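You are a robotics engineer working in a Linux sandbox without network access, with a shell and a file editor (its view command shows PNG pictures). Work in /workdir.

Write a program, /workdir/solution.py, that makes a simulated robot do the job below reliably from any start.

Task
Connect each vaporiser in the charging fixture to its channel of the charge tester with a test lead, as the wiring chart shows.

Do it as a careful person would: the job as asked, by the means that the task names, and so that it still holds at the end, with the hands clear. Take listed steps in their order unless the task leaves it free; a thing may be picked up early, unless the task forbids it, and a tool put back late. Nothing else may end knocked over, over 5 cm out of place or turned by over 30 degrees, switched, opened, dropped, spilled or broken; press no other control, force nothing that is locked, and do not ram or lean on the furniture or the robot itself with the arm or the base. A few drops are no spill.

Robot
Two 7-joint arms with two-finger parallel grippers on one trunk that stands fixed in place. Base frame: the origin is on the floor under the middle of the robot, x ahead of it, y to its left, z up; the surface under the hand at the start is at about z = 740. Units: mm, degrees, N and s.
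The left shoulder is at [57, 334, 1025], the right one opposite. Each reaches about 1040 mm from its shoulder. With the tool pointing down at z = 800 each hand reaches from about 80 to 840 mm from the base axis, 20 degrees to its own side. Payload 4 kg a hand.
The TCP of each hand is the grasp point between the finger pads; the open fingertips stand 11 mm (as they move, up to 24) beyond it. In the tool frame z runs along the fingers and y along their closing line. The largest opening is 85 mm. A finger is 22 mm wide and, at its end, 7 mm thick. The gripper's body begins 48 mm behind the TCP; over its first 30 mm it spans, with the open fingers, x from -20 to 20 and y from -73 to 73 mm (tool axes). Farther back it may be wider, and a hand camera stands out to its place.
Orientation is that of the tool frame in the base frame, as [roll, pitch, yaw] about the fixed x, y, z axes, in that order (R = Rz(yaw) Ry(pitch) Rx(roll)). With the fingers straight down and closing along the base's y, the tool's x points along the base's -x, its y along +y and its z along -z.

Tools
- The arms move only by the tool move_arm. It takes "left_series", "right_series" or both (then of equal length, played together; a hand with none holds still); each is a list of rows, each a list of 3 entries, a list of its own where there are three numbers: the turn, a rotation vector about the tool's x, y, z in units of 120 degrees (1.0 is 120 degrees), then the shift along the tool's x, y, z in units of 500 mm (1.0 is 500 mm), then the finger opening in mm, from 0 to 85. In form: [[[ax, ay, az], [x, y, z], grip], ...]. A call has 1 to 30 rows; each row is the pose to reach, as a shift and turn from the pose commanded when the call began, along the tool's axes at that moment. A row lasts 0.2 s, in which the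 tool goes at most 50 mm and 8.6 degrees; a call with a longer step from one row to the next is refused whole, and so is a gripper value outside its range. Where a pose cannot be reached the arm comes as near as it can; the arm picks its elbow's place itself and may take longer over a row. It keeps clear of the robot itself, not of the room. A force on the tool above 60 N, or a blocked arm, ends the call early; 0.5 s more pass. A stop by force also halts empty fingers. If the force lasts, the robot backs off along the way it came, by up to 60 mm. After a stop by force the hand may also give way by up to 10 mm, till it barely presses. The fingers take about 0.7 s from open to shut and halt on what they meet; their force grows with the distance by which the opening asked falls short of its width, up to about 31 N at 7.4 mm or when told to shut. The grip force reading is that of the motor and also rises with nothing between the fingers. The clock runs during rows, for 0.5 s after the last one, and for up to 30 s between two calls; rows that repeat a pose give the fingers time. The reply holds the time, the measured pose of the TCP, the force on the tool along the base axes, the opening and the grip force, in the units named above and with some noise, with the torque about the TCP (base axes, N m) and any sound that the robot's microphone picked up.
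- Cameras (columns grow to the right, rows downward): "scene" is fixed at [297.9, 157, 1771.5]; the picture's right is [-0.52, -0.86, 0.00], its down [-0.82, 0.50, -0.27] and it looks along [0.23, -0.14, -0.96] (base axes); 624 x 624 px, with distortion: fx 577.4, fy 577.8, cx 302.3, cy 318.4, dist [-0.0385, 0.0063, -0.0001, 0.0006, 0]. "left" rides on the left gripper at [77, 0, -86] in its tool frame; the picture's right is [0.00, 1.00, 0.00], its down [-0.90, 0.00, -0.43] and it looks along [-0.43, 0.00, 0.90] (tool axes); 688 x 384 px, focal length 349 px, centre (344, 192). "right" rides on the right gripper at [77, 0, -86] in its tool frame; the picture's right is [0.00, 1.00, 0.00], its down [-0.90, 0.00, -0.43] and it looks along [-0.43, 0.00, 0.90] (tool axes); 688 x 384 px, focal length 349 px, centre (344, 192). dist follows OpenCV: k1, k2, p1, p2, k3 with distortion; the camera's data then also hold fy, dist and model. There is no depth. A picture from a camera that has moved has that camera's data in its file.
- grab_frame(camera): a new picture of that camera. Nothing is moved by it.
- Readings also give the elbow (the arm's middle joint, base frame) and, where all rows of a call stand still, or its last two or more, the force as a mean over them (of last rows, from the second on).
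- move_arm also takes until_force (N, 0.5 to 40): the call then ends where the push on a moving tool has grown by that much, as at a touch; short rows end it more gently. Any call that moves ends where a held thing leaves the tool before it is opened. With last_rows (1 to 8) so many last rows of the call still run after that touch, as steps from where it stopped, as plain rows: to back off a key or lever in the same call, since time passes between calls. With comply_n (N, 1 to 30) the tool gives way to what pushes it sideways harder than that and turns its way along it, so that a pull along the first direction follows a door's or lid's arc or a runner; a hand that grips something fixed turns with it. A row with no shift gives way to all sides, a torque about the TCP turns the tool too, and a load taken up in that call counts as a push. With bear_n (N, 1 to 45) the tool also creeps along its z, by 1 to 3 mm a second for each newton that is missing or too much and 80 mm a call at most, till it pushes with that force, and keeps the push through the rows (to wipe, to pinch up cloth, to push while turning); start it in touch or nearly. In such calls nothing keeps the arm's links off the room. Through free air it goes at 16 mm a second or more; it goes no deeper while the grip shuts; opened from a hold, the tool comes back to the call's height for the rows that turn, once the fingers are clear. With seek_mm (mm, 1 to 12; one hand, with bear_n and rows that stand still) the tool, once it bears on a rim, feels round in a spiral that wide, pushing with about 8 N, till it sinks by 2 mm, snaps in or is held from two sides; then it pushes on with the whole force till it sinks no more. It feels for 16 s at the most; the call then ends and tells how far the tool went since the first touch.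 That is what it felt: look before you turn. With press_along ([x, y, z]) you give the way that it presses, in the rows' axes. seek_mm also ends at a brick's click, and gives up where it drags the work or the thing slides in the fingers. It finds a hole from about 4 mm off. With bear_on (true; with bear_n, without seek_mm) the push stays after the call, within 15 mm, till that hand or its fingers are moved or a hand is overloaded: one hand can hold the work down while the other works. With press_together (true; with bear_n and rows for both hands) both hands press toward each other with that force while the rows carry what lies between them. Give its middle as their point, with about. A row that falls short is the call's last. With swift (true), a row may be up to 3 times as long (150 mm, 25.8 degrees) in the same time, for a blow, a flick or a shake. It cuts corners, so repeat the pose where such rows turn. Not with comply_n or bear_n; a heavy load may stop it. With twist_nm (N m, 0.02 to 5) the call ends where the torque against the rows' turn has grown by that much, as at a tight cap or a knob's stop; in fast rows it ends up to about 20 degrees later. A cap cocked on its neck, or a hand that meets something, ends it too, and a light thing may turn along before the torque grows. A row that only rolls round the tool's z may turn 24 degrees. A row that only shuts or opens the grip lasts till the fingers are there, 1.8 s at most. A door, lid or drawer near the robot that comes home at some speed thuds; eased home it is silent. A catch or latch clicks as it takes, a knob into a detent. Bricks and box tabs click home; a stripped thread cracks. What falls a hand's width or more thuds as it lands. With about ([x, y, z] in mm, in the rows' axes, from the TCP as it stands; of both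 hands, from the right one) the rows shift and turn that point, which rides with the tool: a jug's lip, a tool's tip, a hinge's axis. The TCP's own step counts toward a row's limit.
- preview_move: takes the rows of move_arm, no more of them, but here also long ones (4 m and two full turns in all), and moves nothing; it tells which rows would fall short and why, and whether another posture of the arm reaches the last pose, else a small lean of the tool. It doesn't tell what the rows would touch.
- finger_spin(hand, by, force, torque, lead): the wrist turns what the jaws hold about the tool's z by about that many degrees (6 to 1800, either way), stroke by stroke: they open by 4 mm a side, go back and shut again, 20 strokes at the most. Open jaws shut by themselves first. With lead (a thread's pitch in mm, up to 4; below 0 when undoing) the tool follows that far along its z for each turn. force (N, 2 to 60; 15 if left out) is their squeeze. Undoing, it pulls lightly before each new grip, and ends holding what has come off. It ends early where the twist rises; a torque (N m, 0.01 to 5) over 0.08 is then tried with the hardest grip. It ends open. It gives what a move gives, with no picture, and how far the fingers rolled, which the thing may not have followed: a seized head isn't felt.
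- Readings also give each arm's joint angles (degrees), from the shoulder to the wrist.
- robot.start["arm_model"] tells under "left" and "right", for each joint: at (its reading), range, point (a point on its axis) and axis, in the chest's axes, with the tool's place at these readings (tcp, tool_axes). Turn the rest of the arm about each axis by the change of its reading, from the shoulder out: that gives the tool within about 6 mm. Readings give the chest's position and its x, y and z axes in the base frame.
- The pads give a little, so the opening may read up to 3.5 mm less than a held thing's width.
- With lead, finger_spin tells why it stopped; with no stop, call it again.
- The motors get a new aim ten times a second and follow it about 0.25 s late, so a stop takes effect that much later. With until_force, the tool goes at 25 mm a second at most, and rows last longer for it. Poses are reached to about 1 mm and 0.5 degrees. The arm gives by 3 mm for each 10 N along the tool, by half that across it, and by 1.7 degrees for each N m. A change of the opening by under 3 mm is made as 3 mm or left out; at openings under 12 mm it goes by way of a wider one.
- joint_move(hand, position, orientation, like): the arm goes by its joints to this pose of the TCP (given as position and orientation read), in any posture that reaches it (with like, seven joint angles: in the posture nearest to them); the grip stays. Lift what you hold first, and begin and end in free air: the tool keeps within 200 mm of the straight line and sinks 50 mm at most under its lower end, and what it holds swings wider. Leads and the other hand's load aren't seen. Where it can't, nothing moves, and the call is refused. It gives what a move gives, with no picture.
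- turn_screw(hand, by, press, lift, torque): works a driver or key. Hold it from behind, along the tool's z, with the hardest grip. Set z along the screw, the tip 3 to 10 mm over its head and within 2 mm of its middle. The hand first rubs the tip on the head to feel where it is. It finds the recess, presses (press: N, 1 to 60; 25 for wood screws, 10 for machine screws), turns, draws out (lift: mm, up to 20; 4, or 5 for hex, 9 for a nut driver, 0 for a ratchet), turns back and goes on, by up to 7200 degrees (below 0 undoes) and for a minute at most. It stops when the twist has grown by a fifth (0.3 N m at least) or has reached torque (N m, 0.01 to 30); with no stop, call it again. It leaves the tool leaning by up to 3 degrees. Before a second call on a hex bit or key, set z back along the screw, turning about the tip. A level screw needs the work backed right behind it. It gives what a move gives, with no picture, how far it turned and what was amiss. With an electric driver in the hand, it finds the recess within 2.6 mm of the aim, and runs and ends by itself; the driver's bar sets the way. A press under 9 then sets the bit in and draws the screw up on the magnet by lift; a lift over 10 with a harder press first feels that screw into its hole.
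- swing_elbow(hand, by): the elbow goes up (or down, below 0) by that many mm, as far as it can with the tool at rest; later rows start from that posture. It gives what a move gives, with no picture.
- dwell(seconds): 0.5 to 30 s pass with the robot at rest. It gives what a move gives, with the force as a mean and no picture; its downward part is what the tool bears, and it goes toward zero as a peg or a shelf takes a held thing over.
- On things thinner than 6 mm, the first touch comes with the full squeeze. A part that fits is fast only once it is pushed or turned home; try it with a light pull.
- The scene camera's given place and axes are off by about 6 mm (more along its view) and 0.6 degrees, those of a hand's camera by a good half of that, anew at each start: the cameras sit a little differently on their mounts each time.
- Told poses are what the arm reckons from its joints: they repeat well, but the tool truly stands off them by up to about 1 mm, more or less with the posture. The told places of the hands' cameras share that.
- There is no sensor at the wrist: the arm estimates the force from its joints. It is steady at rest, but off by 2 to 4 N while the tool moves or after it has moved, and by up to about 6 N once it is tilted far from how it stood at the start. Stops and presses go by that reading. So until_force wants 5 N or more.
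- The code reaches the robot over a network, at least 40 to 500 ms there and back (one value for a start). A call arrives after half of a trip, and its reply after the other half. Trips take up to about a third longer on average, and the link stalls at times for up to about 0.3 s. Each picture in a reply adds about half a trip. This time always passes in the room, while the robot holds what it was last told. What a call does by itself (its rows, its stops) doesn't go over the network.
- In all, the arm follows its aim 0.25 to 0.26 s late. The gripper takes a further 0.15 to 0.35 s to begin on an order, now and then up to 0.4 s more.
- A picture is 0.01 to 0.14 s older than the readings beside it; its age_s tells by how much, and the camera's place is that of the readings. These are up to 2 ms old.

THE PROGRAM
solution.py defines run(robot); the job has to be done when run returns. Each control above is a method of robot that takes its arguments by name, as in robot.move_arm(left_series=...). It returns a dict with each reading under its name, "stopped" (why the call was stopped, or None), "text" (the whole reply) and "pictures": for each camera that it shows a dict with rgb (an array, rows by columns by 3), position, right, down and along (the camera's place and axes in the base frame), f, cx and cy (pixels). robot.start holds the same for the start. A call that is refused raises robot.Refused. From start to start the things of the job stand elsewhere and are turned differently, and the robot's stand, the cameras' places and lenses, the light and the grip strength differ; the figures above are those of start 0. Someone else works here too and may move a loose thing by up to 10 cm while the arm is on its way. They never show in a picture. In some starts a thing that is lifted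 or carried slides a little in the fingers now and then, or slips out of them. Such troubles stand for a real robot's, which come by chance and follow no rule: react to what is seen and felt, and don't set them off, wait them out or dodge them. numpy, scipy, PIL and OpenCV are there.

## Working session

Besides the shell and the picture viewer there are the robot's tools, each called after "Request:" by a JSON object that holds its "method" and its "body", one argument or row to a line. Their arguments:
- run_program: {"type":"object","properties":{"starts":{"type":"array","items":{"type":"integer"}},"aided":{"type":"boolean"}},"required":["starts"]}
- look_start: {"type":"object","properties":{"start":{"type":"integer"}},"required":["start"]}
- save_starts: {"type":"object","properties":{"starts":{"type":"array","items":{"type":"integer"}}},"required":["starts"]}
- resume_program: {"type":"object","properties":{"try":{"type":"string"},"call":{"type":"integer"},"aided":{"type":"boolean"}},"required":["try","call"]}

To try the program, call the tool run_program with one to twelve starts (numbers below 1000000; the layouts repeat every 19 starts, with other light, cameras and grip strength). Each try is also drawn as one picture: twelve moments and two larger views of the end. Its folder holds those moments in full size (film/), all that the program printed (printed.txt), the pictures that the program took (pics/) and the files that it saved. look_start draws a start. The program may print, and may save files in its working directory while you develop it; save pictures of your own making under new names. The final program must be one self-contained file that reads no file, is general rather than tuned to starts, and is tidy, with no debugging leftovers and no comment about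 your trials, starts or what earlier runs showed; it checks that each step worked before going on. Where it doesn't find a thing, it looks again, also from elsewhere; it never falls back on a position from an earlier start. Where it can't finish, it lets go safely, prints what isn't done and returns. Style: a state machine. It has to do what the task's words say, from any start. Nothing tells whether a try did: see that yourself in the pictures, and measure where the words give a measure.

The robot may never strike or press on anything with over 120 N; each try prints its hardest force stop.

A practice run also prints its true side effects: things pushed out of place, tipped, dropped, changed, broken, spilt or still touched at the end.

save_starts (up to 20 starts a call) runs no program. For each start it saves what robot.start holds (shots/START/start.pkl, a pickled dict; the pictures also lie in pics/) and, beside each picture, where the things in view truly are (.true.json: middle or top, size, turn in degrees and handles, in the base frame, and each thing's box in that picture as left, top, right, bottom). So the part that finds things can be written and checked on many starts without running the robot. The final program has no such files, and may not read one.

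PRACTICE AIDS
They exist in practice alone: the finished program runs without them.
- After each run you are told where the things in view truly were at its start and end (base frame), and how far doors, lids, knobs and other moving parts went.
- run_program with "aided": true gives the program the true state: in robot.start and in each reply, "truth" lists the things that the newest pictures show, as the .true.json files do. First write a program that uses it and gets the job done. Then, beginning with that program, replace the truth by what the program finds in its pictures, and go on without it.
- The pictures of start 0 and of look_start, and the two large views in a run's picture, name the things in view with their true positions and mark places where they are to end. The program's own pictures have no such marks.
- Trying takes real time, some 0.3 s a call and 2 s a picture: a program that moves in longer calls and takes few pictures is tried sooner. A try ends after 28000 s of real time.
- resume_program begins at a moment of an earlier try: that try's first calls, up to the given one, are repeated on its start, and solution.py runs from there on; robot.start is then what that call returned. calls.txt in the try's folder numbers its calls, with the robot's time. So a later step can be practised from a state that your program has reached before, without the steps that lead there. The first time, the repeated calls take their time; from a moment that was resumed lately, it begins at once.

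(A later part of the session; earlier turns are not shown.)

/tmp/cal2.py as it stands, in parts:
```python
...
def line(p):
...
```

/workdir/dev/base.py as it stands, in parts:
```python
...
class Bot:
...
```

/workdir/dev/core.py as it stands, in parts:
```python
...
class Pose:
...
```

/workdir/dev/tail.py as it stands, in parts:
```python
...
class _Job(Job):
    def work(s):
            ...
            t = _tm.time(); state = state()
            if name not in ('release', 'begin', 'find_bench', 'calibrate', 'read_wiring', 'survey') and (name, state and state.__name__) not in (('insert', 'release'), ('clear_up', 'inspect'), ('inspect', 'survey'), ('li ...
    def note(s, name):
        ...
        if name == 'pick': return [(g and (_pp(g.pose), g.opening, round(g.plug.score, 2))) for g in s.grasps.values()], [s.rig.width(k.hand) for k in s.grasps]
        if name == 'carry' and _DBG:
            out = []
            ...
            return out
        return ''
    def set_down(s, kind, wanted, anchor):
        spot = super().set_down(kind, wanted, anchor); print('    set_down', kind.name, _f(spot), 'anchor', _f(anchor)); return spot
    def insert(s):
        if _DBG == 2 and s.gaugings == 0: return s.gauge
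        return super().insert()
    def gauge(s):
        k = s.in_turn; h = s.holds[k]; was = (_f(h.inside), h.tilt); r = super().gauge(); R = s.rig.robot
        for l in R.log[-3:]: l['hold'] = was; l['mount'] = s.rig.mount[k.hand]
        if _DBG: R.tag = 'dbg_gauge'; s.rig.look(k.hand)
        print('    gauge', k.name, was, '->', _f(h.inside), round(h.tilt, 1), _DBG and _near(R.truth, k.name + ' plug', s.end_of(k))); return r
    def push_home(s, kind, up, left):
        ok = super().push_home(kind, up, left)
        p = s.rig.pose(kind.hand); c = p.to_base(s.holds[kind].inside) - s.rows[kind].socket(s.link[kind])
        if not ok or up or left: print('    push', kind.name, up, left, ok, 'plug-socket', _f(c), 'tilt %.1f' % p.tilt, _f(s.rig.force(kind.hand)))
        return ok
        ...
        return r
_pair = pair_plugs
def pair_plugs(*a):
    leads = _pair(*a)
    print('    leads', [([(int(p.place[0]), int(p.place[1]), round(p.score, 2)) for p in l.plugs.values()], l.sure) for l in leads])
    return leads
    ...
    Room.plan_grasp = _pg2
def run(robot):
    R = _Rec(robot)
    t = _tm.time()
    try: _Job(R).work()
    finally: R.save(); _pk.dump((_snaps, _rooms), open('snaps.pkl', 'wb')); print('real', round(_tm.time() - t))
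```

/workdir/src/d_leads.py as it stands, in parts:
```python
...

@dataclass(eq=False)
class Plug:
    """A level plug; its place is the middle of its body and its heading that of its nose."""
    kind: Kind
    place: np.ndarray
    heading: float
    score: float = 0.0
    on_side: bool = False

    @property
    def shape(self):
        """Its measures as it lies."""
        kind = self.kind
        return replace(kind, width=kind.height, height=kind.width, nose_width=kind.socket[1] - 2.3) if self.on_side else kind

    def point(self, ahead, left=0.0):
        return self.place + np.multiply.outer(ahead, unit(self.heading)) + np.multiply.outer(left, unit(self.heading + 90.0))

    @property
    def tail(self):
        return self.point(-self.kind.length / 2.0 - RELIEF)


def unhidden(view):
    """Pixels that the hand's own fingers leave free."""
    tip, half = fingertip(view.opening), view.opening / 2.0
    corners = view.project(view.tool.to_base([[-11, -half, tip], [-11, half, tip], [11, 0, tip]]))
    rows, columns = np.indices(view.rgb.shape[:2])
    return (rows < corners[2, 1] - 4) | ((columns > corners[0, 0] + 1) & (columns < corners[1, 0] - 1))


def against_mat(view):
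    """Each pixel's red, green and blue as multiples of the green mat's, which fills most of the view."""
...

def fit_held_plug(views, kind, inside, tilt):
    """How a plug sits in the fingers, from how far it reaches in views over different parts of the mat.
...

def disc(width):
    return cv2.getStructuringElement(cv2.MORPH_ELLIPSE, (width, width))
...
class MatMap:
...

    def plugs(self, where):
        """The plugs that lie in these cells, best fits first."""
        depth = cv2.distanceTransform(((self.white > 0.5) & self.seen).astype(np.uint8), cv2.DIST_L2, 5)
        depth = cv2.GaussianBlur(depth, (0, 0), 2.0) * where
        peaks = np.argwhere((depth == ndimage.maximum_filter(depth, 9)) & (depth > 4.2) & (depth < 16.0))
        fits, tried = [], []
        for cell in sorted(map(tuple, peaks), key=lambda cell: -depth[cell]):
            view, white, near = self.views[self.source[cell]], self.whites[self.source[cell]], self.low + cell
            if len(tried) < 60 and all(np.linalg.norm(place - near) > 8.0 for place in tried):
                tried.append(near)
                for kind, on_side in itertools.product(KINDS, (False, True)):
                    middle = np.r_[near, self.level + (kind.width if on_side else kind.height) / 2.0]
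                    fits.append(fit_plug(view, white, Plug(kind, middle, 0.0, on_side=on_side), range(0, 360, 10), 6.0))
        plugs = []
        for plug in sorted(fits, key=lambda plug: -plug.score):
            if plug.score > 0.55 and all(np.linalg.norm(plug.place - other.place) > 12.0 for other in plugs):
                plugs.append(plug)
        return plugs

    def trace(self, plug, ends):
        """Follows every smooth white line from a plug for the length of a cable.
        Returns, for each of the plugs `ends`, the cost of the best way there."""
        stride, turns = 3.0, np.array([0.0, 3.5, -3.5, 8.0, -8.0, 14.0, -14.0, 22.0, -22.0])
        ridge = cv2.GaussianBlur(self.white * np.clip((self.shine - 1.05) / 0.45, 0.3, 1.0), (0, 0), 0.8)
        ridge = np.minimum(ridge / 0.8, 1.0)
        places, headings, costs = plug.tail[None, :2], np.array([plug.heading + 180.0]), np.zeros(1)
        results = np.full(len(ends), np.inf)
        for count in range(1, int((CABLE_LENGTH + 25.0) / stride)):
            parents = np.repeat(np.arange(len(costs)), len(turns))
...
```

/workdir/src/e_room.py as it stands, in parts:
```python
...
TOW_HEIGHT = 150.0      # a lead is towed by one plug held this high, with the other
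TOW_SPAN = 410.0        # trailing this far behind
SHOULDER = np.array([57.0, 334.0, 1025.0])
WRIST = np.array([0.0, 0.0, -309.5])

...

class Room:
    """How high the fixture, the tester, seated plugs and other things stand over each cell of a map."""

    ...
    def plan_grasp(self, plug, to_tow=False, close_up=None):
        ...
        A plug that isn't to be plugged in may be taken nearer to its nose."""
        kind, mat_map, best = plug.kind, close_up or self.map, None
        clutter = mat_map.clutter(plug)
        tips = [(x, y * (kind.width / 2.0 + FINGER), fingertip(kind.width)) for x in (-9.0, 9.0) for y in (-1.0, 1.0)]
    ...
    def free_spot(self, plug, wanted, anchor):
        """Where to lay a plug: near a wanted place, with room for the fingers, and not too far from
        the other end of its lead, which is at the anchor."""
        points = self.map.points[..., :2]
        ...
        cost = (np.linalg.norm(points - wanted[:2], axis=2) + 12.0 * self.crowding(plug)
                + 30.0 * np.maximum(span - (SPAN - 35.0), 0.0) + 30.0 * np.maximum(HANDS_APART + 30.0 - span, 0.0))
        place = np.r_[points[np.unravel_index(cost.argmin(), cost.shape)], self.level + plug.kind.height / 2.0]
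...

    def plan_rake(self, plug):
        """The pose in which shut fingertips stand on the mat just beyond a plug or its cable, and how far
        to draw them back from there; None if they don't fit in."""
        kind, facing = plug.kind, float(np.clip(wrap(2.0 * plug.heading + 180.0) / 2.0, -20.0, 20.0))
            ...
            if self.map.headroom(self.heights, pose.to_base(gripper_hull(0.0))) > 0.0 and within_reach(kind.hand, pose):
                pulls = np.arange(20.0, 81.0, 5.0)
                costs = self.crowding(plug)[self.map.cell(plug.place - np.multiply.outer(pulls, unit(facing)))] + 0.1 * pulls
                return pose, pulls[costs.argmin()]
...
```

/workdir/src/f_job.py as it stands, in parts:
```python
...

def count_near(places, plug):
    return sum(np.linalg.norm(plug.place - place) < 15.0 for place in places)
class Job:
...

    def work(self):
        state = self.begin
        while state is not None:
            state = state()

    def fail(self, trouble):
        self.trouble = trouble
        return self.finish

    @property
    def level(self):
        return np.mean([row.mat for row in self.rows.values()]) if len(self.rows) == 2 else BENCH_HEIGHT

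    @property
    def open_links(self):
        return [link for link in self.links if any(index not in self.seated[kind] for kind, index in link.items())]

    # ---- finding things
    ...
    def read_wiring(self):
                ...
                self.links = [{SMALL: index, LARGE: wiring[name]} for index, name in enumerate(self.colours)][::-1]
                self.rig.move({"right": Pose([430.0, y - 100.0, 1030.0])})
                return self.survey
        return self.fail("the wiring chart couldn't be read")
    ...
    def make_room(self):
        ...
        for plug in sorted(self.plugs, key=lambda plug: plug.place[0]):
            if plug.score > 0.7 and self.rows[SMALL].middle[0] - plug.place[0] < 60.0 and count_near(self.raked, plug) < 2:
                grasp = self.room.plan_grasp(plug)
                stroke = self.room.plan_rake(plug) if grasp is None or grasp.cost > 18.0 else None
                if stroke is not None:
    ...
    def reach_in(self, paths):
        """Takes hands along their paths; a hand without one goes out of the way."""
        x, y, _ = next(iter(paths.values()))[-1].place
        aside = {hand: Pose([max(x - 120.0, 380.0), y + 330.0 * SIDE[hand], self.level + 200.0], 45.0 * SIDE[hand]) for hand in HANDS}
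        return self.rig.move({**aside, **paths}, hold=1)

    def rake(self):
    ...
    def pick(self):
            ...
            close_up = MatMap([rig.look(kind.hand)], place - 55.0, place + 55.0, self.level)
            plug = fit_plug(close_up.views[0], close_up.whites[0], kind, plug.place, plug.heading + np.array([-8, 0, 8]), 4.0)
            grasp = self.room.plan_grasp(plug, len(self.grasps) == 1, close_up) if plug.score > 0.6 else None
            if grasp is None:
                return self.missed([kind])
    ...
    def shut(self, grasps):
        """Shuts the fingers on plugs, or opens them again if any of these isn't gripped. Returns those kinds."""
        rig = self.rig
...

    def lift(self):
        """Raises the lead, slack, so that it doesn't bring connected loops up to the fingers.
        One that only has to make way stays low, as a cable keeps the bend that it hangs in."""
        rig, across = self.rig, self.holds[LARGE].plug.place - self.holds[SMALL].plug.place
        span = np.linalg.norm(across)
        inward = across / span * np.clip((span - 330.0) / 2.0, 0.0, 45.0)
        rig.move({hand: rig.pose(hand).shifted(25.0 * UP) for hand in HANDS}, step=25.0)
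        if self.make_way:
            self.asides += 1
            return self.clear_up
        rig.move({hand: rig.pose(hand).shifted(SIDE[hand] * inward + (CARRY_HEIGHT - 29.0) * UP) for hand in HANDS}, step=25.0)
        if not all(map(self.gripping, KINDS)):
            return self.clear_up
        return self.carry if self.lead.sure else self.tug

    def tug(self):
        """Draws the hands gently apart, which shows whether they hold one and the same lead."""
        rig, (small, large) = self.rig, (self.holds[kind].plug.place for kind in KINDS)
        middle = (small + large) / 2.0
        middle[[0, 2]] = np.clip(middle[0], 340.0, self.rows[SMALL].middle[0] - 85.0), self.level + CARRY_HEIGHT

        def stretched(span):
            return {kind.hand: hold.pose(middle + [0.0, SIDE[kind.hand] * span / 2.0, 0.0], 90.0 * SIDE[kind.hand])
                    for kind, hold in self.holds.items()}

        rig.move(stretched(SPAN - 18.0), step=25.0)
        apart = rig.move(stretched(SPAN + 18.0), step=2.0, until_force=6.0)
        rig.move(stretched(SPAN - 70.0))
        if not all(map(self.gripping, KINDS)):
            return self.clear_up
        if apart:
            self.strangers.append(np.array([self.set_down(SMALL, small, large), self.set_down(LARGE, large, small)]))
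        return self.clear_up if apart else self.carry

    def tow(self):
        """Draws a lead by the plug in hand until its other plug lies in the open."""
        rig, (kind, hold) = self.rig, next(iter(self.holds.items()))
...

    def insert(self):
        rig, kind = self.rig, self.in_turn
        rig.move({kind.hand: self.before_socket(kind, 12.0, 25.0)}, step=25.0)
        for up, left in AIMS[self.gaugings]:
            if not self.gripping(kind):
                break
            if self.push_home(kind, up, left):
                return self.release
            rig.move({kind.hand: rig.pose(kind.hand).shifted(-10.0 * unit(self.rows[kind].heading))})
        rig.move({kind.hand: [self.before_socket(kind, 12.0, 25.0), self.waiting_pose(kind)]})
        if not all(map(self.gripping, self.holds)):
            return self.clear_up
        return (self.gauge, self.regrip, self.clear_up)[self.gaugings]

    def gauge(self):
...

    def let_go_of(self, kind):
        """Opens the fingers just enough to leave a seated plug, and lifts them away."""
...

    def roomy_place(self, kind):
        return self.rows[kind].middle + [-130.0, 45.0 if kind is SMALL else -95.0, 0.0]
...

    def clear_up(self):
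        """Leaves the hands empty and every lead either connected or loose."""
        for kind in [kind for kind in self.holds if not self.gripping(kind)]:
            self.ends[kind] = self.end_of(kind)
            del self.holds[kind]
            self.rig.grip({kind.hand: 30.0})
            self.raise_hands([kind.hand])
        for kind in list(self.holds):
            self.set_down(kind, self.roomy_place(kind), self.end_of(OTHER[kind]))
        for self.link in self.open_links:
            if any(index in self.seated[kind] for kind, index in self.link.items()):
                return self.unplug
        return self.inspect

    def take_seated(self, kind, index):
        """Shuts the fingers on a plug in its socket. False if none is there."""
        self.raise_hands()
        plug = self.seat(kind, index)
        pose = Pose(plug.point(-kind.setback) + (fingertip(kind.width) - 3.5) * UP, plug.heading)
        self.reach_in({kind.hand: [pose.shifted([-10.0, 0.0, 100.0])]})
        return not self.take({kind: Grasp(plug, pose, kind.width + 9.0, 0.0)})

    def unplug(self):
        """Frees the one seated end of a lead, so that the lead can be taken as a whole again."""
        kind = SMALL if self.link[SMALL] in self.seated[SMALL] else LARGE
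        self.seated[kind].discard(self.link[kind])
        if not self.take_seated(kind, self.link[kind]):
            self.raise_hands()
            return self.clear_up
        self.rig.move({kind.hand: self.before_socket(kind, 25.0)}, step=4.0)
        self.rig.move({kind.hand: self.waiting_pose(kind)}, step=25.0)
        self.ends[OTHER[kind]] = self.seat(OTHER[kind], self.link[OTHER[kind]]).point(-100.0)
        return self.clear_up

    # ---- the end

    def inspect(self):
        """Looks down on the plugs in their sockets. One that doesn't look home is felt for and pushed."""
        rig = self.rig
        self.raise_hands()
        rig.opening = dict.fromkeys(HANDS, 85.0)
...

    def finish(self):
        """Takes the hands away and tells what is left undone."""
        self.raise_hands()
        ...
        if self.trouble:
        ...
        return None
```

View /workdir/v/a.png

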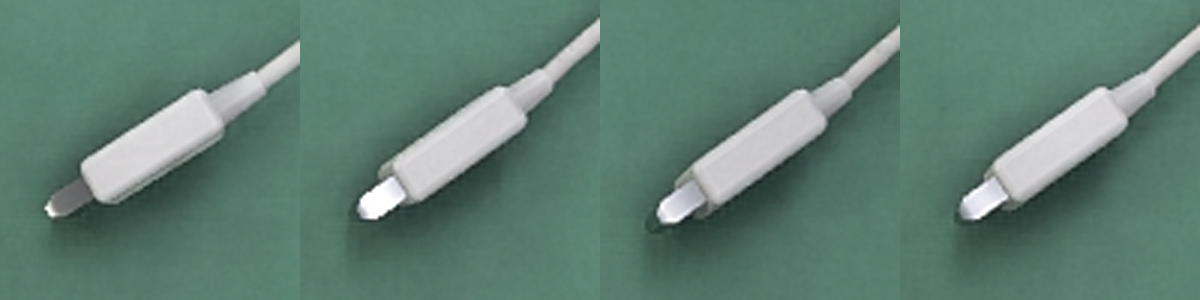

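```bash
cd /workdir; cat > /tmp/ed.py <<'EOF'
def edit(path, pairs):
    t = open(path).read()
    for a, b in pairs:
        assert t.count(a) == 1, (path, t.count(a), a)
        t = t.replace(a, b)
    open(path, 'w').write(t)
def between(path, a, b, new):
    t = open(path).read(); assert t.count(a) == 1, (t.count(a), a); i = t.index(a); j = t.index(b, i + 1)
    open(path, 'w').write(t[:i] + new + t[j:])
EOF
python3 - <<'EOF'
import sys; sys.path.insert(0, '/tmp')
from ed import *
between('src/d_leads.py', '    def plugs(self, where):', '    def trace(', '''    def plugs(self, where):
        """The plugs that lie in these cells, best fits first."""
        depth = cv2.distanceTransform(((self.white > 0.5) & self.seen).astype(np.uint8), cv2.DIST_L2, 5)
        depth = cv2.GaussianBlur(depth, (0, 0), 2.0) * where
        peaks = np.argwhere((depth == ndimage.maximum_filter(depth, 9)) & (depth > 3.2) & (depth < 16.0))
        fits, tried = [], []
        for cell in sorted(map(tuple, peaks), key=lambda cell: -depth[cell]):
            near = self.low + cell
            known = tried + [plug.place[:2] for plug in fits if plug.score > 0.85]
            if len(tried) < 60 and all(np.linalg.norm(place - near) > 8.0 for place in known):
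                tried.append(near)
                fits += self.fits_at(cell, False, 0.55) if depth[cell] > 4.2 else []
                fits += self.fits_at(cell, True, 0.72) if depth[cell] < 6.0 else []
        plugs = []
        for plug in sorted(fits, key=lambda plug: -plug.score):
            if all(np.linalg.norm(plug.place - other.place) > 12.0 for other in plugs):
                plugs.append(plug)
        return plugs

    def fits_at(self, cell, on_side, least):
        """Plugs of either kind that fit around a cell with at least this score."""
        view, white = self.views[self.source[cell]], self.whites[self.source[cell]]
        guesses = [Plug(kind, np.r_[self.low + cell, self.level], 0.0, on_side=on_side) for kind in KINDS]
        fits = [fit_plug(view, white, replace(guess, place=guess.place + guess.shape.height / 2.0 * UP), range(0, 360, 10), 6.0)
                for guess in guesses]
        return [plug for plug in fits if plug.score > least]

''')
EOF
time ./py /tmp/ev2.py 2>&1 | cut -c1-260
```

```text
017_start11:2 4.5s BADl^(663,175)0.74 BADl_(662,144)0.58
017_start18:2 3.9s s_(593,207)0.96 z746
017_start4:0 5.5s s_(583,128)0.74 z746
017_start7:0 9.0s s_(646,209)0.73 z746
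017_start7:2 5.6s BADl^(518,-85)0.78
021_start42:0 5.4s s_(583,130)0.75 z746
021_start42:2 3.5s s_(583,130)0.89 z746
021_start45:0 6.1s s_(647,208)0.74 z746
021_start45:2 5.2s BADs^(523,-61)0.74
021_start46:0 4.3s s_(458,295)0.75 z746
021_start46:2 4.8s s_(460,301)0.74 z746
021_start52:3 1.3s BADs^(524,-109)0.74
021_start52:5 1.2s BADs^(536,19)0.73
021_start52:6 0.9s s_(556,234)0.95 z747
021_start52:7 0.8s s_(556,234)0.96 z747
021_start52:8 1.2s s_(557,236)0.91 z747 BADl^(664,131)0.76 BADl_(663,95)0.57
021_start52:9 1.1s s_(556,234)0.95 z747
021_start52:10 1.2s s_(556,234)0.95 z747
021_start52:11 1.0s s_(556,234)0.91 z747
021_start56:3 1.3s l^(540,-367)0.91 z752 KINDs_(537,-199)0.65 BADs_(536,-137)0.58
021_start56:4 0.9s l^(543,-365)0.96 z749 s_(595,-40)0.82 z746 BADs_(526,-178)0.63
021_start56:5 0.9s l^(543,-366)0.95 z749 s_(597,-42)0.80 z746
021_start56:6 0.8s l^(543,-365)0.96 z749 s_(596,-41)0.78 z746 BADs_(526,-177)0.65
021_start56:7 0.8s l^(543,-366)0.96 z749 s_(595,-39)0.82 z746
021_start56:8 0.9s l^(543,-365)0.96 z749 s_(595,-38)0.80 z746
021_start56:9 0.9s l^(543,-365)0.96 z749 s^(592,-37)0.78 z746
021_start56:10 0.9s l^(543,-366)0.97 z749 s_(593,-38)0.80 z746 BADs_(527,-177)0.62
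021_start56:11 0.8s s_(553,-34)0.97 z746 l^(537,-365)0.93 z749 s_(524,193)0.92 z748
real	0m49.019s
user	1m31.836s
sys	0m3.154s
```

```bash
cd /workdir; python3 - <<'EOF'
import sys; sys.path.insert(0, '/tmp')
from ed import *
edit('src/d_leads.py', [("self.fits_at(cell, True, 0.72)", "self.fits_at(cell, True, 0.8)")])
between('src/d_leads.py', 'def fit_held_plug(', 'def disc(', '''def held_outline(kind):
    """A plug's tip, and the two edges that bound it as the hand camera sees it: (ahead, left, up) from its middle."""
    half = kind.length / 2.0
    return np.array([[half + kind.nose, 0.0, 0.0], [half + kind.nose - 1.8, 0.0, kind.socket[1] / 2.0 - 1.4],
                     [0.5 - half, 0.0, 0.5 - kind.height / 2.0]])


def fit_held_plug(views, kind, inside, tilt):
    """How a plug has moved in the fingers, from how far it reaches in views over different parts of the mat:
    its shift along the tool's x and z and the dip of its nose, and by how much its ends look out of place.
    None if its ends aren't seen."""
    camera, steps = views[0].tool.to_tool(views[0].place), np.arange(0.0, 45.0, 0.25)
    tints = [np.log(red / green) for red, green, _ in (cv2.split(against_mat(view)) for view in views)]

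    def seen_end(way, lefts):
        points = inside + np.multiply.outer(steps, [-way, 0.0, 0.0])[:, None] + np.multiply.outer(lefts, [0.0, 1.0, 0.0])
        tint = np.min([values_at(image, view.project(view.tool.to_base(points))) for view, image in zip(views, tints)], axis=0)
        end = np.argmax(tint[:-10].mean(axis=1) < 0.5 * np.median(tint[:24]))
        return way * steps[end] if end > 0 and abs(tint[end + 6:end + 10].mean()) < 0.09 else np.nan

    def misses(change):
        rays = inside + [change[0], 0.0, change[1]] + held_outline(kind)[1:] @ Pose(inside, 0.0, tilt + change[2]).matrix - camera
        ends = inside[0] - camera[0] - rays[:, 0] * (inside[2] - camera[2]) / rays[:, 2]
        return np.r_[(ends - seen) / 0.4, change / [2.0, 2.5, 15.0]]

    seen = np.array([seen_end(1.0, [-1.5, 0.0, 1.5]), seen_end(-1.0, np.array([-1.0, 1.0]) * (kind.width / 2.0 - 2.0))])
    if np.isnan(seen).any():
        return None
    return optimize.least_squares(misses, np.zeros(3)).x, 0.4 * np.abs(misses(np.zeros(3))).max()


''')

edit('src/e_room.py', [
("        kind, mat_map, best = plug.kind, close_up or self.map, None\n", "        kind, mat_map, best = plug.shape, close_up or self.map, None\n"),
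("TOW_SPAN = 410.0        # trailing this far behind\n", "TOW_SPAN = 410.0        # trailing this far behind\nTOPPLE = 40.0           # lean that lets a plug fall from its side onto its face\n"),
('''        """Where to lay a plug: near a wanted place, with room for the fingers, and not too far from
        the other end of its lead, which is at the anchor."""''', '''        """Where to lay a plug: near a wanted place, with room for the fingers, and so far from
        the other end of its lead, which is at the anchor, that there is only a little slack."""'''),
("30.0 * np.maximum(HANDS_APART + 30.0 - span, 0.0))", "4.0 * np.maximum(SPAN - 65.0 - span, 0.0))"),
('''    def plan_rake(self, plug):''', '''    def free_line(self, holds, wanted):
        """Where to lay a lead straight whose plugs are both held: its middle, near a wanted place, and its heading."""
        crowdings, lines = {kind: self.crowding(hold.plug) for kind, hold in holds.items()}, []
        for back, left, turn in itertools.product(range(-45, 181, 15), range(-90, 91, 15), range(-20, 21, 10)):
            middle = np.r_[wanted[:2] + [-back, left], self.level + LARGE.height / 2.0]
            crowding = sum(crowdings[kind][self.map.cell(middle + SIDE[kind.hand] * SPAN / 2.0 * unit(90.0 + turn))] for kind in holds)
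            lines.append((12.0 * crowding + math.hypot(back, left) + abs(turn), middle, 90.0 + turn))

        def fits(hand, pose):
            berth = np.concatenate([pose.to_base(gripper_hull(30.0) - [0.0, 0.0, rise]) for rise in (0.0, 80.0)])
            return within_reach(hand, pose) and self.map.headroom(self.berth, berth) > 0.0

        return next((line[1:] for line in sorted(lines, key=lambda line: line[0])
                     if all(fits(hand, pose) for hand, pose in stretched(holds, *line[1:], SPAN).items())), None)

    def plan_rake(self, plug, gap):'''),
('''        to draw them back from there; None if they don't fit in."""''', '''        to draw them back from there to widen its gap to the sockets; None if they don't fit in."""'''),
("                pulls = np.arange(20.0, 81.0, 5.0)\n", "                pulls = np.arange(66.0, 81.0, 2.0) - gap\n"),
("unit(facing)))] + 0.1 * pulls", "unit(facing)))]"),
('''class Room:
''', '''@dataclass
class Hold:
    """A plug between the fingers: where its middle is in the tool frame, and the tool's lean that holds it level."""
    plug: Plug
    inside: np.ndarray
    tilt: float
    roll: float

    def pose(self, place, heading):
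        pose = Pose(place, wrist_yaw(self.plug.kind.hand, heading), self.tilt, self.roll)
        return pose.shifted(-pose.matrix @ self.inside)

    def moved(self, change):
        """The hold after the plug has shifted along the tool's x and z and dipped its nose."""
        return replace(self, inside=self.inside + [change[0], 0.0, change[1]], tilt=float(np.clip(self.tilt + change[2], -25.0, 25.0)))

    def for_push(self):
        """The hold to aim by. A push dips the nose a little, and before the sockets the hand can lean only so far;
        then the plug's tip is what has to meet the socket."""
        tip, tilt = held_outline(self.plug.kind)[0], float(np.clip(self.tilt + 1.5, -2.5, 22.0))
        turned = Pose(self.inside, 0.0, self.tilt).matrix - Pose(self.inside, 0.0, tilt).matrix
        return replace(self, inside=self.inside + tip @ turned, tilt=tilt)


def stretched(holds, middle, heading, span):
    """The poses that hold the plugs of a lead back to back on a line, so far apart."""
    return {kind.hand: hold.pose(middle + SIDE[kind.hand] * span / 2.0 * unit(heading), heading + 90.0 * (SIDE[kind.hand] - 1.0))
            for kind, hold in holds.items()}


class Room:
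'''),
])
between('src/f_job.py', '@dataclass\nclass Hold:', 'def count_near', '')
EOF
grep -n "gaugings\|gripping\|waiting_pose\|make_way\|asides" src/f_job.py | cut -c1-150
```

```text
67:        self.make_way = False       # whether the lead in work is only to be laid aside
68:        self.surveys = self.asides = self.gaugings = 0
258:        self.link, self.gaugings = self.open_links[0], 0
259:        self.make_way = len(ways) > 1 and ways[1][0] < 0.0 and self.asides < 2 and not self.seated[SMALL]
302:        failed = [kind for kind in grasps if not self.gripping(kind)]
312:    def gripping(self, kind):
332:        if self.make_way:
333:            self.asides += 1
336:        if not all(map(self.gripping, KINDS)):
353:        if not all(map(self.gripping, KINDS)):
378:        if self.gripping(kind):
396:    def waiting_pose(self, kind):
400:        poses = {kind.hand: self.waiting_pose(kind) for kind in KINDS}
403:        return self.insert if arrived and all(map(self.gripping, KINDS)) else self.clear_up
412:        rig, hand, force = self.rig, kind.hand, 38.0 if self.gaugings > 1 else 28.0
422:        for up, left in AIMS[self.gaugings]:
423:            if not self.gripping(kind):
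428:        rig.move({kind.hand: [self.before_socket(kind, 12.0, 25.0), self.waiting_pose(kind)]})
429:        if not all(map(self.gripping, self.holds)):
431:        return (self.gauge, self.regrip, self.clear_up)[self.gaugings]
442:        self.gaugings += 1
443:        rig.move({kind.hand: self.waiting_pose(kind)})
467:        self.ends[kind], self.gaugings = self.seat(kind, self.link[kind]).point(-30.0), 0
496:        for kind in [kind for kind in self.holds if not self.gripping(kind)]:
524:        self.rig.move({kind.hand: self.waiting_pose(kind)}, step=25.0)
```

```bash
cd /workdir; python3 - <<'EOF'
import sys; sys.path.insert(0, '/tmp')
from ed import *
edit('src/e_room.py', [
('''        return next((line[1:] for line in sorted(lines, key=lambda line: line[0])
                     if all(fits(hand, pose) for hand, pose in stretched(holds, *line[1:], SPAN).items())), None)
''', '''        lines = [line[1:] for line in sorted(lines, key=lambda line: line[0])]
        return next((line for line in lines if all(fits(*pair) for pair in stretched(holds, *line, SPAN).items())), lines[0])
''')])
J = 'src/f_job.py'
edit(J, [
("self.surveys = self.asides = self.gaugings = 0", "self.surveys = self.asides = self.rounds = 0"),
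("self.link, self.gaugings = self.open_links[0], 0", "self.link, self.rounds = self.open_links[0], 0"),
('''            if plug.score > 0.7 and self.rows[SMALL].middle[0] - plug.place[0] < 60.0 and count_near(self.raked, plug) < 2:
''', '''            gap = self.rows[SMALL].middle[0] - plug.place[0]
            if plug.score > 0.7 and gap < 60.0 and count_near(self.raked, plug) < 2:
'''),
("self.room.plan_rake(plug) if", "self.room.plan_rake(plug, gap) if"),
('''        """Takes hands along their paths; a hand without one goes out of the way."""''', '''        """Takes hands along their paths; an empty hand without one goes out of the way."""'''),
('''        aside = {hand: Pose([max(x - 120.0, 380.0), y + 330.0 * SIDE[hand], self.level + 200.0], 45.0 * SIDE[hand]) for hand in HANDS}
''', '''        aside = {hand: Pose([max(x - 120.0, 380.0), y + 330.0 * SIDE[hand], self.level + 200.0], 45.0 * SIDE[hand])
                 for hand in (kind.hand for kind in KINDS if kind not in self.holds)}
'''),
('''            plug = fit_plug(close_up.views[0], close_up.whites[0], kind, plug.place, plug.heading + np.array([-8, 0, 8]), 4.0)
            grasp = self.room.plan_grasp(plug, len(self.grasps) == 1, close_up) if plug.score > 0.6 else None
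''', '''            seen = fit_plug(close_up.views[0], close_up.whites[0], plug, (-8, 0, 8), 4.0)
            still_there = seen.score > min(0.6, 0.72 * plug.score)
            grasp = self.room.plan_grasp(seen, len(self.grasps) == 1, close_up) if still_there else None
'''),
('''        """Shuts the fingers on plugs, or opens them again if any of these isn't gripped. Returns those kinds."""''',
 '''        """Shuts the fingers on plugs, or opens them again if any of these isn't caught. Returns those kinds."""'''),
("failed = [kind for kind in grasps if not self.gripping(kind)]", "failed = [kind for kind in grasps if not self.holding(kind)]"),
('''    def gripping(self, kind):
        """Whether a hand has its plug, and nothing more, between its fingers."""
        return abs(self.rig.width(kind.hand) - kind.width) < 1.2
''', '''    def holding(self, kind):
        """Whether a hand has its plug, and nothing more, between its fingers."""
        return kind.height - 1.2 < self.rig.width(kind.hand) < math.hypot(kind.width, kind.height) + 0.6

    @property
    def held_square(self):
        """Whether the plugs in hand are gripped by their narrow sides, as they must be to go in."""
        return all(abs(self.rig.width(kind.hand) - kind.width) < 1.2 for kind in self.holds)
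'''),
('''        if self.gripping(kind):
            self.set_down(kind, held.place, freed)
''', '''        if self.holding(kind):
            self.set_down(kind, end, freed)
'''),
("38.0 if self.gaugings > 1", "38.0 if self.rounds > 1"),
('''        self.ends[kind], self.gaugings = self.seat(kind, self.link[kind]).point(-30.0), 0
        self.let_go_of(kind)
        return self.insert if self.holds else self.clear_up
''', '''        self.ends[kind], self.rounds = self.seat(kind, self.link[kind]).point(-30.0), 0
        self.let_go_of(kind)
        return self.gauge if self.holds else self.clear_up
'''),
("        self.rig.move({kind.hand: self.waiting_pose(kind)}, step=25.0)\n        self.ends[OTHER", "        self.rig.move(self.waiting_poses(), step=25.0)\n        self.ends[OTHER"),
])
between(J, '    def lift(self):', '    def tow(self):', '''    def lift(self):
        """Raises the lead, slack, so that it doesn't bring connected loops up to the fingers."""
        rig, across = self.rig, self.holds[LARGE].plug.place - self.holds[SMALL].plug.place
        span = np.linalg.norm(across)
        inward = across / span * np.clip((span - 330.0) / 2.0, 0.0, 45.0)
        rig.move({hand: rig.pose(hand).shifted(25.0 * UP) for hand in HANDS}, step=25.0)
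        if all(map(self.holding, KINDS)):
            rig.move({hand: rig.pose(hand).shifted(SIDE[hand] * inward + (CARRY_HEIGHT - 29.0) * UP) for hand in HANDS}, step=25.0)
        self.asides += self.make_way
        if self.make_way or not self.held_square:
            return self.clear_up
        return self.gauge if self.lead.sure else self.tug

    def draw_taut(self, middle, heading):
        """Draws the hands gently apart above a line. False if no cable holds them back."""
        middle = np.r_[middle[:2], self.level + CARRY_HEIGHT]
        self.rig.move(stretched(self.holds, middle, heading, SPAN - 18.0), step=25.0)
        return not self.rig.move(stretched(self.holds, middle, heading, SPAN + 22.0), step=2.0, until_force=6.0)

    def tug(self):
        """Feels whether the hands hold one and the same lead."""
        rig, middle = self.rig, np.mean([hold.plug.place for hold in self.holds.values()], axis=0)
        middle[0] = np.clip(middle[0], 340.0, self.rows[SMALL].middle[0] - 85.0)
        joined = self.draw_taut(middle, 90.0)
        rig.move({hand: rig.pose(hand).shifted([0.0, -35.0 * SIDE[hand], 0.0]) for hand in HANDS})
        if not self.held_square:
            return self.clear_up
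        return self.gauge if joined else self.part

    def part(self):
        """Puts two plugs back that aren't on one cable."""
        small, large = (self.holds[kind].plug.place for kind in KINDS)
        self.strangers.append(np.array([self.set_down(SMALL, small, large), self.set_down(LARGE, large, small)]))
        return self.clear_up

''')
between(J, '    def waiting_pose(self, kind):', '    @property\n    def in_turn', '''    def waiting_poses(self, back=135.0, outward=0.0):
        """Poses before the sockets in which the cameras see the held plugs against the mat."""
        places = {kind: self.rows[kind].socket(index) + [-back, outward * SIDE[kind.hand], CARRY_HEIGHT - 20.0]
                  for kind, index in self.link.items()}
        places[LARGE][1] = min(places[LARGE][1], places[SMALL][1] - 200.0)
        return {kind.hand: Pose(places[kind], 0.0, -10.0) for kind in self.holds}

    def gauge(self):
        """Carries the plugs before their sockets and looks whether they have moved in the fingers.
        A small move is allowed for; after a large one the lead has to be taken anew."""
        views, fits = {kind: [] for kind in self.holds}, {}
        for back, outward in ((135.0, 0.0), (150.0, 10.0), (132.0, 25.0)):
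            if not self.rig.move(self.waiting_poses(back, outward), step=25.0, hold=1) or not self.held_square:
                return self.clear_up
            for kind in list(views):
                views[kind].append(self.rig.look(kind.hand))
                fits[kind] = fit_held_plug(views[kind], kind, self.holds[kind].inside, self.holds[kind].tilt)
                if fits[kind] is not None and fits[kind][1] < 1.3:
                    del views[kind]
            if not views:
                break
        moves = {kind: fits[kind] for kind in views if fits[kind] is not None}
        self.holds.update({kind: self.holds[kind].moved(change) for kind, (change, _) in moves.items()})
        if any(shift > 5.5 or self.holds[kind].tilt < -10.0 for kind, (_, shift) in moves.items()):
            return self.clear_up
        self.holds.update({kind: self.holds[kind].for_push() for kind in moves})
        return self.insert

''')
between(J, '    def insert(self):', '    def let_go_of(', '''    def insert(self):
        rig, kind = self.rig, self.in_turn
        rig.move({kind.hand: self.before_socket(kind, 12.0, 25.0)}, step=25.0)
        for up, left in AIMS[self.rounds]:
            if not self.held_square:
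                break
            if self.push_home(kind, up, left):
                return self.release
            rig.move({kind.hand: rig.pose(kind.hand).shifted(-10.0 * unit(self.rows[kind].heading))})
        rig.move({kind.hand: [self.before_socket(kind, 12.0, 25.0), self.waiting_poses()[kind.hand]]}, step=25.0)
        self.rounds += 1
        return self.gauge if self.rounds < len(AIMS) else self.clear_up

''')
between(J, '    def roomy_place(self, kind):', '    def take_seated(', '''    def clear_up(self):
        """Leaves the hands empty and every lead either connected or loose."""
        for kind in [kind for kind in self.holds if not self.holding(kind)]:
            self.ends[kind] = self.end_of(kind)
            del self.holds[kind]
            self.rig.grip({kind.hand: 30.0})
            self.raise_hands([kind.hand])
        half_done = [link for link in self.open_links if any(index in self.seated[kind] for kind, index in link.items())]
        if len(self.holds) == 2:
            return self.put_back
        if self.link in half_done:
            return self.unplug
        for kind in list(self.holds):
            self.set_down(kind, self.roomy_place(kind), self.ends[OTHER[kind]])
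        self.link = half_done[0] if half_done else None
        return self.unplug if half_done else self.inspect

    def roomy_place(self, kind):
        return self.rows[kind].middle + [-130.0, 45.0 if kind is SMALL else -95.0, 0.0]

    def leave_on_mat(self, poses):
        """Lowers hands to these poses or until they touch, lets their plugs go and takes them up again."""
        rig = self.rig
        rig.move({hand: pose.shifted(22.0 * UP) for hand, pose in poses.items()}, step=25.0)
        for kind in [kind for kind in self.holds if kind.hand in poses]:
            rig.move({kind.hand: poses[kind.hand]}, step=4.0, until_force=7.0)
            self.ends[kind] = self.end_of(kind)
            del self.holds[kind]
        rig.grip({hand: rig.width(hand) + 9.0 for hand in poses})
        clear = {hand: rig.pose(hand).shifted(-30.0 * pose.matrix[:, 2]) for hand, pose in poses.items()}
        rig.move({hand: [pose, pose.shifted(80.0 * UP)] for hand, pose in clear.items()})

    def set_down(self, kind, wanted, anchor):
        """Leaves one held plug on a free spot of the mat, and returns that place."""
        spot = self.room.free_spot(self.holds[kind].plug, wanted, anchor)
        pose, now = self.holds[kind].pose(spot.place, spot.heading), self.rig.pose(kind.hand)
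        self.rig.move({kind.hand: pose.shifted(max(now.place[2] - pose.place[2], 25.0) * UP)}, step=25.0)
        self.leave_on_mat({kind.hand: pose})
        return spot.place

    def put_back(self):
        """Lays the lead down drawn straight: a cable keeps its bends, and they would lift or roll its plugs."""
        rig = self.rig
        if all(rig.width(kind.hand) < kind.height + 1.2 for kind in KINDS):
            self.holds = {kind: replace(hold, roll=TOPPLE * SIDE[kind.hand]) for kind, hold in self.holds.items()}
        middle, heading = self.room.free_line(self.holds, np.mean([self.roomy_place(kind) for kind in KINDS], axis=0))
        joined = self.draw_taut(middle, heading)
        if not all(map(self.holding, KINDS)):
            return self.clear_up
        if not joined:
            return self.part
        self.leave_on_mat({hand: rig.pose(hand).shifted((middle[2] - self.level - CARRY_HEIGHT) * UP) for hand in HANDS})
        return self.clear_up

''')
edit(J, [('''    def work(self):
        state = self.begin
        while state is not None:
            state = state()
''', '''    def work(self):
        state, refusals = self.begin, 0
        while state is not None:
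            try:
                state = state()
            except self.rig.robot.Refused as refusal:
                refusals += 1
                if refusals < 4 and self.room is not None:
                    state = self.clear_up
                elif self.trouble is None:
                    state = self.fail(f"the robot refused a move ({refusal})")
                else:
                    state = None
        if self.trouble is not None:
            names = [self.colours[link[SMALL]] for link in self.open_links] if self.links else ["all"]
            print(f"Not done: {self.trouble}. Vaporisers not connected: {', '.join(names) or 'none'}.")
''')])
between(J, '    def finish(self):', '        return None\n', '''    def finish(self):
        """Lets go of whatever is still held and takes the hands away."""
        for kind in list(self.holds):
            self.set_down(kind, self.roomy_place(kind), self.roomy_place(OTHER[kind]))
        self.raise_hands()
        self.rig.move({hand: Pose([400.0, 240.0 * SIDE[hand], self.level + 280.0], 30.0 * SIDE[hand]) for hand in HANDS})
''')
open('src/g_run.py', 'w').write('''

def run(robot):
    Job(robot).work()
''')
EOF
tail -12 src/f_job.py; python3 - <<'EOF'
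import sys; sys.path.insert(0, '/tmp')
from ed import *
T = '/workdir/dev/tail.py'
between(T, "    def insert(s):\n", "    def push_home(", '''    def gauge(s):
        R = s.rig.robot; was = dict(s.holds); _fits.clear(); r = super().gauge()
        for k, h in was.items():
            f = [x for kk, x in _fits if kk is k]
            if f: print('    G', k.name[0], 't%d r%d' % (h.tilt, h.roll), [x and round(float(x[1]), 1) for x in f], _f(f[-1][0]) if len(f) == 3 and f[-1] else '', _DBG and len(f) == 3 and (s.rig.look(k.hand) and _near(R.truth, k.name + ' plug', s.rig.pose(k.hand).to_base(h.inside))) or '')
        return r
    def put_back(s):
        print('    put_back widths', [s.rig.width(h) for h in HANDS]); r = super().put_back(); print('    ends', [_f(e) for e in s.ends.values()]); return r
''')
edit(T, [("_pair = pair_plugs\n", "_fits = []; _fh = fit_held_plug\ndef fit_held_plug(views, kind, *a):\n    r = _fh(views, kind, *a); _fits.append((kind, r)); return r\n_pair = pair_plugs\n"),
 ("('lift', 'carry'), ('gauge', 'insert')", "('lift', 'gauge'), ('gauge', 'insert')"),
 ("[(int(p.place[0]), int(p.place[1]), round(p.score, 2)) for p", "[(int(p.place[0]), int(p.place[1]), round(p.score, 2)) + ('^',) * p.on_side for p")])
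t = open(T).read(); i = t.index("        if name == 'carry' and _DBG:"); j = t.index("        return ''\n"); open(T, 'w').write(t[:i] + t[j:])
EOF
./build 1 9 14; python3 -m pyflakes solution.py | head
```

```text
                return self.clear_up
            rig.move({kind.hand: rig.pose(kind.hand).shifted(24.0 * unit(self.rows[kind].heading))}, step=2.0, until_force=28.0)
            self.let_go_of(kind)
        return self.survey if self.open_links else self.finish

    def finish(self):
        """Lets go of whatever is still held and takes the hands away."""
        for kind in list(self.holds):
            self.set_down(kind, self.roomy_place(kind), self.roomy_place(OTHER[kind]))
        self.raise_hands()
        self.rig.move({hand: Pose([400.0, 240.0 * SIDE[hand], self.level + 280.0], 30.0 * SIDE[hand]) for hand in HANDS})
        return None
python3.13: No module named pyflakes
```

```bash
cd /workdir; python3 - <<'EOF'
import sys; sys.path.insert(0, '/tmp')
from ed import *
edit('src/f_job.py', [
("""                self.rig.move({"right": Pose([430.0, y - 100.0, 1030.0])})
""", """                self.ends = {kind: self.roomy_place(kind) for kind in KINDS}
                self.rig.move({"right": Pose([430.0, y - 100.0, 1030.0])})
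"""),
("self.set_down(kind, self.roomy_place(kind), self.roomy_place(OTHER[kind]))", "self.set_down(kind, self.roomy_place(kind), self.ends[OTHER[kind]])")])
EOF
./build 1 2 5
```

```text
(no output)
```

Request:
{"method": "resume_program", "body": {
  "try": "021_start56",
  "call": 115,
  "aided": true
}}

```text
start 56: the program ran to its end; ended at 369 s after 151 calls; force stops 0; side effects: none; picture: runs/028_start56/film.png
truly, at the start (base frame, mm): test lead middle [420.0, 30.0, 742.0]; small plug middle [422.0, 259.0, 744.0], turned -1.0 degrees; large plug middle [417.0, -200.0, 744.0], turned 179.0 degrees; test lead middle [586.0, -124.0, 749.0]; small plug middle [667.0, 76.0, 794.0], turned -33.0 degrees; large plug middle [538.0, -348.0, 744.0], turned 173.0 degrees; test lead middle [466.0, -64.0, 742.0]; small plug middle [480.0, 164.0, 744.0], turned -3.0 degrees; large plug middle [454.0, -295.0, 744.0], turned 177.0 degrees; test lead middle [566.0, -68.0, 743.0]; small plug middle [551.0, 158.0, 744.0], turned 4.0 degrees; large plug middle [589.0, -294.0, 744.0], turned 179.0 degrees; test lead middle [617.0, 30.0, 742.0]; small plug middle [629.0, 259.0, 744.0], turned -2.0 degrees; large plug middle [606.0, -200.0, 744.0], turned 178.0 degrees; pink vaporiser middle [642.0, -415.0, 795.0], turned -96.0 degrees
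truly, at the end (base frame, mm): test lead middle [420.0, 30.0, 742.0]; small plug middle [422.0, 259.0, 744.0], turned -1.0 degrees; large plug middle [417.0, -200.0, 744.0], turned 179.0 degrees; test lead middle [522.0, -14.0, 760.0]; small plug middle [517.0, 190.0, 746.0], turned 36.0 degrees; large plug middle [513.0, -205.0, 744.0], turned -20.0 degrees; test lead middle [466.0, -64.0, 742.0]; small plug middle [480.0, 164.0, 744.0], turned -3.0 degrees; large plug middle [454.0, -295.0, 744.0], turned 177.0 degrees; test lead middle [555.0, -65.0, 780.0]; small plug middle [644.0, 92.0, 780.0], turned -90.0 degrees; large plug middle [644.0, -229.0, 780.0], turned -90.0 degrees; test lead middle [541.0, -41.0, 764.0]; small plug middle [644.0, 44.0, 780.0], turned -90.0 degrees; large plug middle [644.0, -145.0, 780.0], turned -90.0 degrees; wiring chart middle [860.0, -96.0, 873.0], turned -88.0 degrees
```

```bash
cd /workdir; cut -c1-250 runs/028_start56/log.txt; ./py /tmp/r3.py 028_start56:0 028_start56:1 028_start56:2 028_start56:3 >/dev/null
```

```text
[15] 191s find_sockets -> read_wiring [([656.8,139.9,780.0],0.1),([657.0,-144.9,778.7],-0.1)]
    leads [([(577,260,0.98),(530,-165,0.79)],True_),([(422,259,0.98),(417,-200,0.97)],True_),([(552,158,0.98),(566,-276,0.95)],True_),([(480,164,0.97),(453,-293,0.99)],True_),([(595,-40,0.81),(543,-366,0.95,^)],True_)]
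[27] 205s choose -> pick (True_,False_,[([594.6,-41.9,765.6] y48 t0 r0,23.0,0),([546.5,-363.7,765.6] y-144 t0 r0,19.0,0)])
[39] 222s pick -> lift ([([594.7,-40.2,765.6] y46 t0 r0,23.0,0.61),([544.9,-366.0,765.6] y-143 t0 r0,19.0,0.81)],[7.9,9.4])
[41] 225s lift -> clear_up 
[41] 225s clear_up -> put_back 
    put_back widths [7.9,8.6]
    ends [[497.2,223.2,748.7],[497.4,-247.3,751.8]]
[48] 239s put_back -> clear_up 
    leads [([(577,260,0.99),(528,-168,0.99)],True_),([(423,259,0.98),(417,-200,0.97)],True_),([(480,163,0.97),(453,-294,0.99)],False_),([(552,159,0.96),(540,-231,0.99)],False_),([(503,212,0.94),(500,-246,0.98)],False_)]
[58] 247s choose -> pick (True_,False_,[([578.2,259.1,765.6] y108 t0 r0,23.0,0),([527.7,-164.6,765.6] y-82 t0 r0,27.0,0)])
[70] 264s pick -> lift ([([578.3,258.8,765.6] y108 t0 r0,23.0,0.95),([527.6,-164.6,765.6] y-82 t0 r0,27.0,0.97)],[13.3,16.9])
    G s t0 r0 [1.4,1.4,1.4] [0.0,-0.2,-5.3] ([-0.9,-0.2,-1.2],0,83)
    G l t0 r0 [0.1]  
    G l t0 r0 [0.1]  
    leads [([(423,259,0.99),(417,-200,0.97)],True_),([(480,164,0.98),(453,-293,0.99)],False_),([(551,159,0.96),(539,-231,0.99)],False_),([(503,212,0.93),(500,-246,0.98)],False_)]
[108] 308s choose -> pick (False_,False_,[([551.5,157.8,765.6] y81 t0 r0,23.0,0),([536.8,-228.8,765.6] y-42 t0 r0,27.0,0)])
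[120] 326s pick -> lift ([([551.8,157.4,765.6] y82 t0 r0,23.0,0.95),([536.8,-229.3,765.6] y-41 t0 r0,27.0,0.87)],[13.0,17.3])
[122] 328s lift -> tug 
[125] 334s tug -> gauge 
    G s t0 r0 [0.7]  
    G l t0 r0 [1.7,1.7,1.7] [-0.2,-0.1,6.0] ([0.9,0.2,0.8],0,73)
    G l t7 r0 [0.6]  
real 301Traceback (most recent call last):
  File "/tmp/r3.py", line 5, in <module>
    run,k=a.split(':'); run='runs/'+run; L=load(run); st=int(run.split('start')[1]); i=[i for i,l in enumerate(L) if l['tag']=='survey'][6*int(k)]
                                                                                       ~~~~~~~~~~~~~~~~~~~~~~~~~~~~~~~~~~~~~~~~~~~~~~~~~^^^^^^^^^^
IndexError: list index out of range
```

View /workdir/v/a.png

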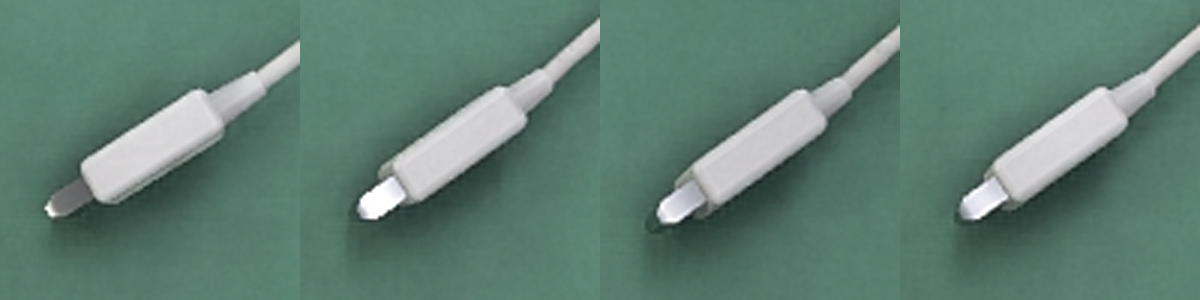

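```bash
cd /workdir; ./py /tmp/r3.py 028_start56:0 028_start56:1 028_start56:2 >/dev/null; python3 -c "
from PIL import Image
a=Image.open('/workdir/v/a.png').convert('RGB'); import glob
f=sorted(glob.glob('/workdir/runs/028_start56/film/*')); print(f[-3:], a.size)
"
```

```text
['/workdir/runs/028_start56/film/09_314s.png', '/workdir/runs/028_start56/film/10_352s.png', '/workdir/runs/028_start56/film/11_369s.png'] (1336, 638)
```

View /workdir/v/a.png

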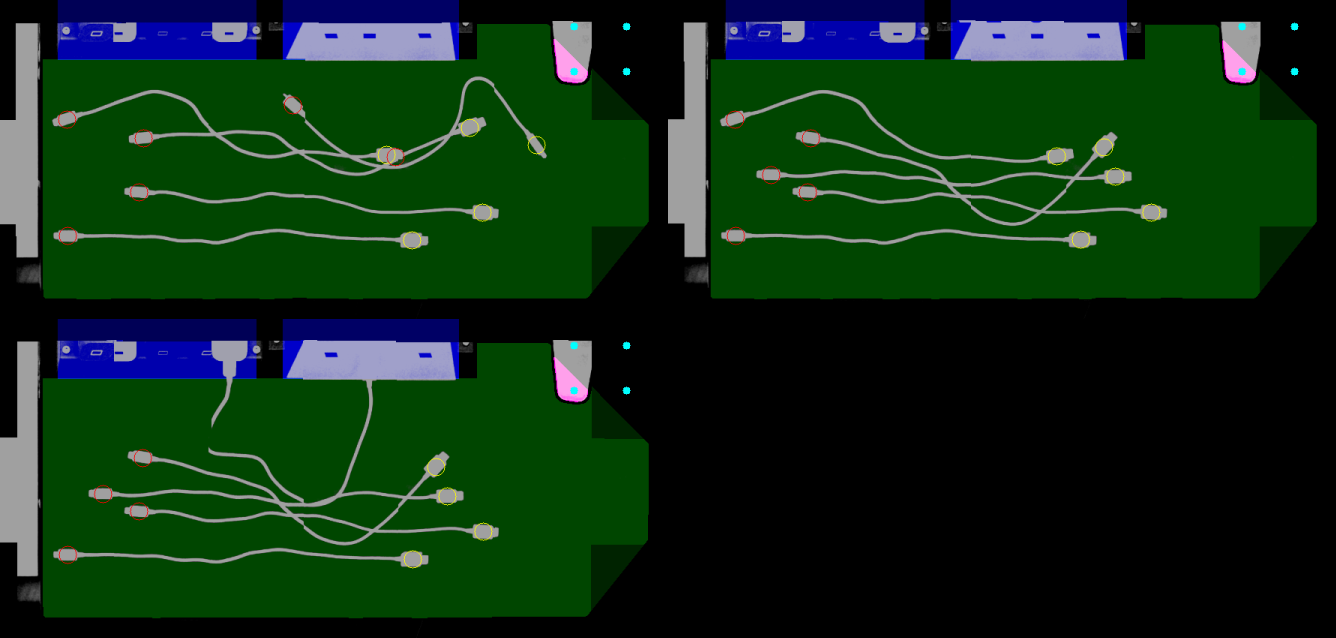

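```bash
cd /workdir; cat > /tmp/q.py <<'EOF'
from data import *
L=load('runs/028_start56'); idx=[i for i,l in enumerate(L) if l['tag']=='survey'][::6]
for k in idx:
    print(sorted({(t['name'][0],)+tuple(int(x) for x in t['centre'])+(t['yaw'],t['tilt']) for l in L[k:k+6] for t in l['truth'] or [] if 'plug' in t['name']}))
EOF
./py /tmp/q.py; ./build 1 5 9; cat >> solution.py <<'EOF'
_RESUME = ('028_start56', 48, 'inspect')
_bw = Job.best_way
def _first(s, lead):
    w = _bw(s, lead)
    return w and ((w[0] - 1000 * any(abs(p.place[0] - 501) < 8 for p in lead.plugs.values())), w[1])
Job.best_way = _first
_LEADS = 1
EOF
```

```text
[('l', 417, -200, 744, 179.0, 90), ('l', 454, -295, 744, 177.0, 90), ('l', 530, -166, 744, -179.0, 90), ('l', 543, -367, 749, -54.0, 90), ('l', 567, -277, 744, -159.0, 90), ('s', 422, 259, 744, -1.0, 90), ('s', 480, 164, 744, -3.0, 90), ('s', 552, 158, 744, 6.0, 90), ('s', 577, 260, 744, 18.0, 90), ('s', 593, -39, 746, 30.0, 90)]
[('l', 417, -200, 744, 179.0, 90), ('l', 454, -295, 744, 177.0, 90), ('l', 501, -247, 744, 1.0, 90), ('l', 529, -169, 744, -172.0, 90), ('l', 540, -232, 746, -131.0, 83), ('s', 422, 259, 744, -1.0, 90), ('s', 480, 164, 744, -3.0, 90), ('s', 503, 212, 744, 179.0, 90), ('s', 551, 160, 744, -9.0, 90), ('s', 577, 260, 744, 18.0, 90)]
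[('l', 417, -200, 744, 179.0, 90), ('l', 454, -295, 744, 177.0, 90), ('l', 501, -247, 744, 1.0, 90), ('l', 540, -232, 746, -131.0, 83), ('l', 644, -145, 780, -90.0, 91), ('s', 422, 259, 744, -1.0, 90), ('s', 480, 164, 744, -3.0, 90), ('s', 503, 212, 744, 179.0, 90), ('s', 551, 160, 744, -9.0, 90), ('s', 644, 44, 780, -90.0, 90)]
```

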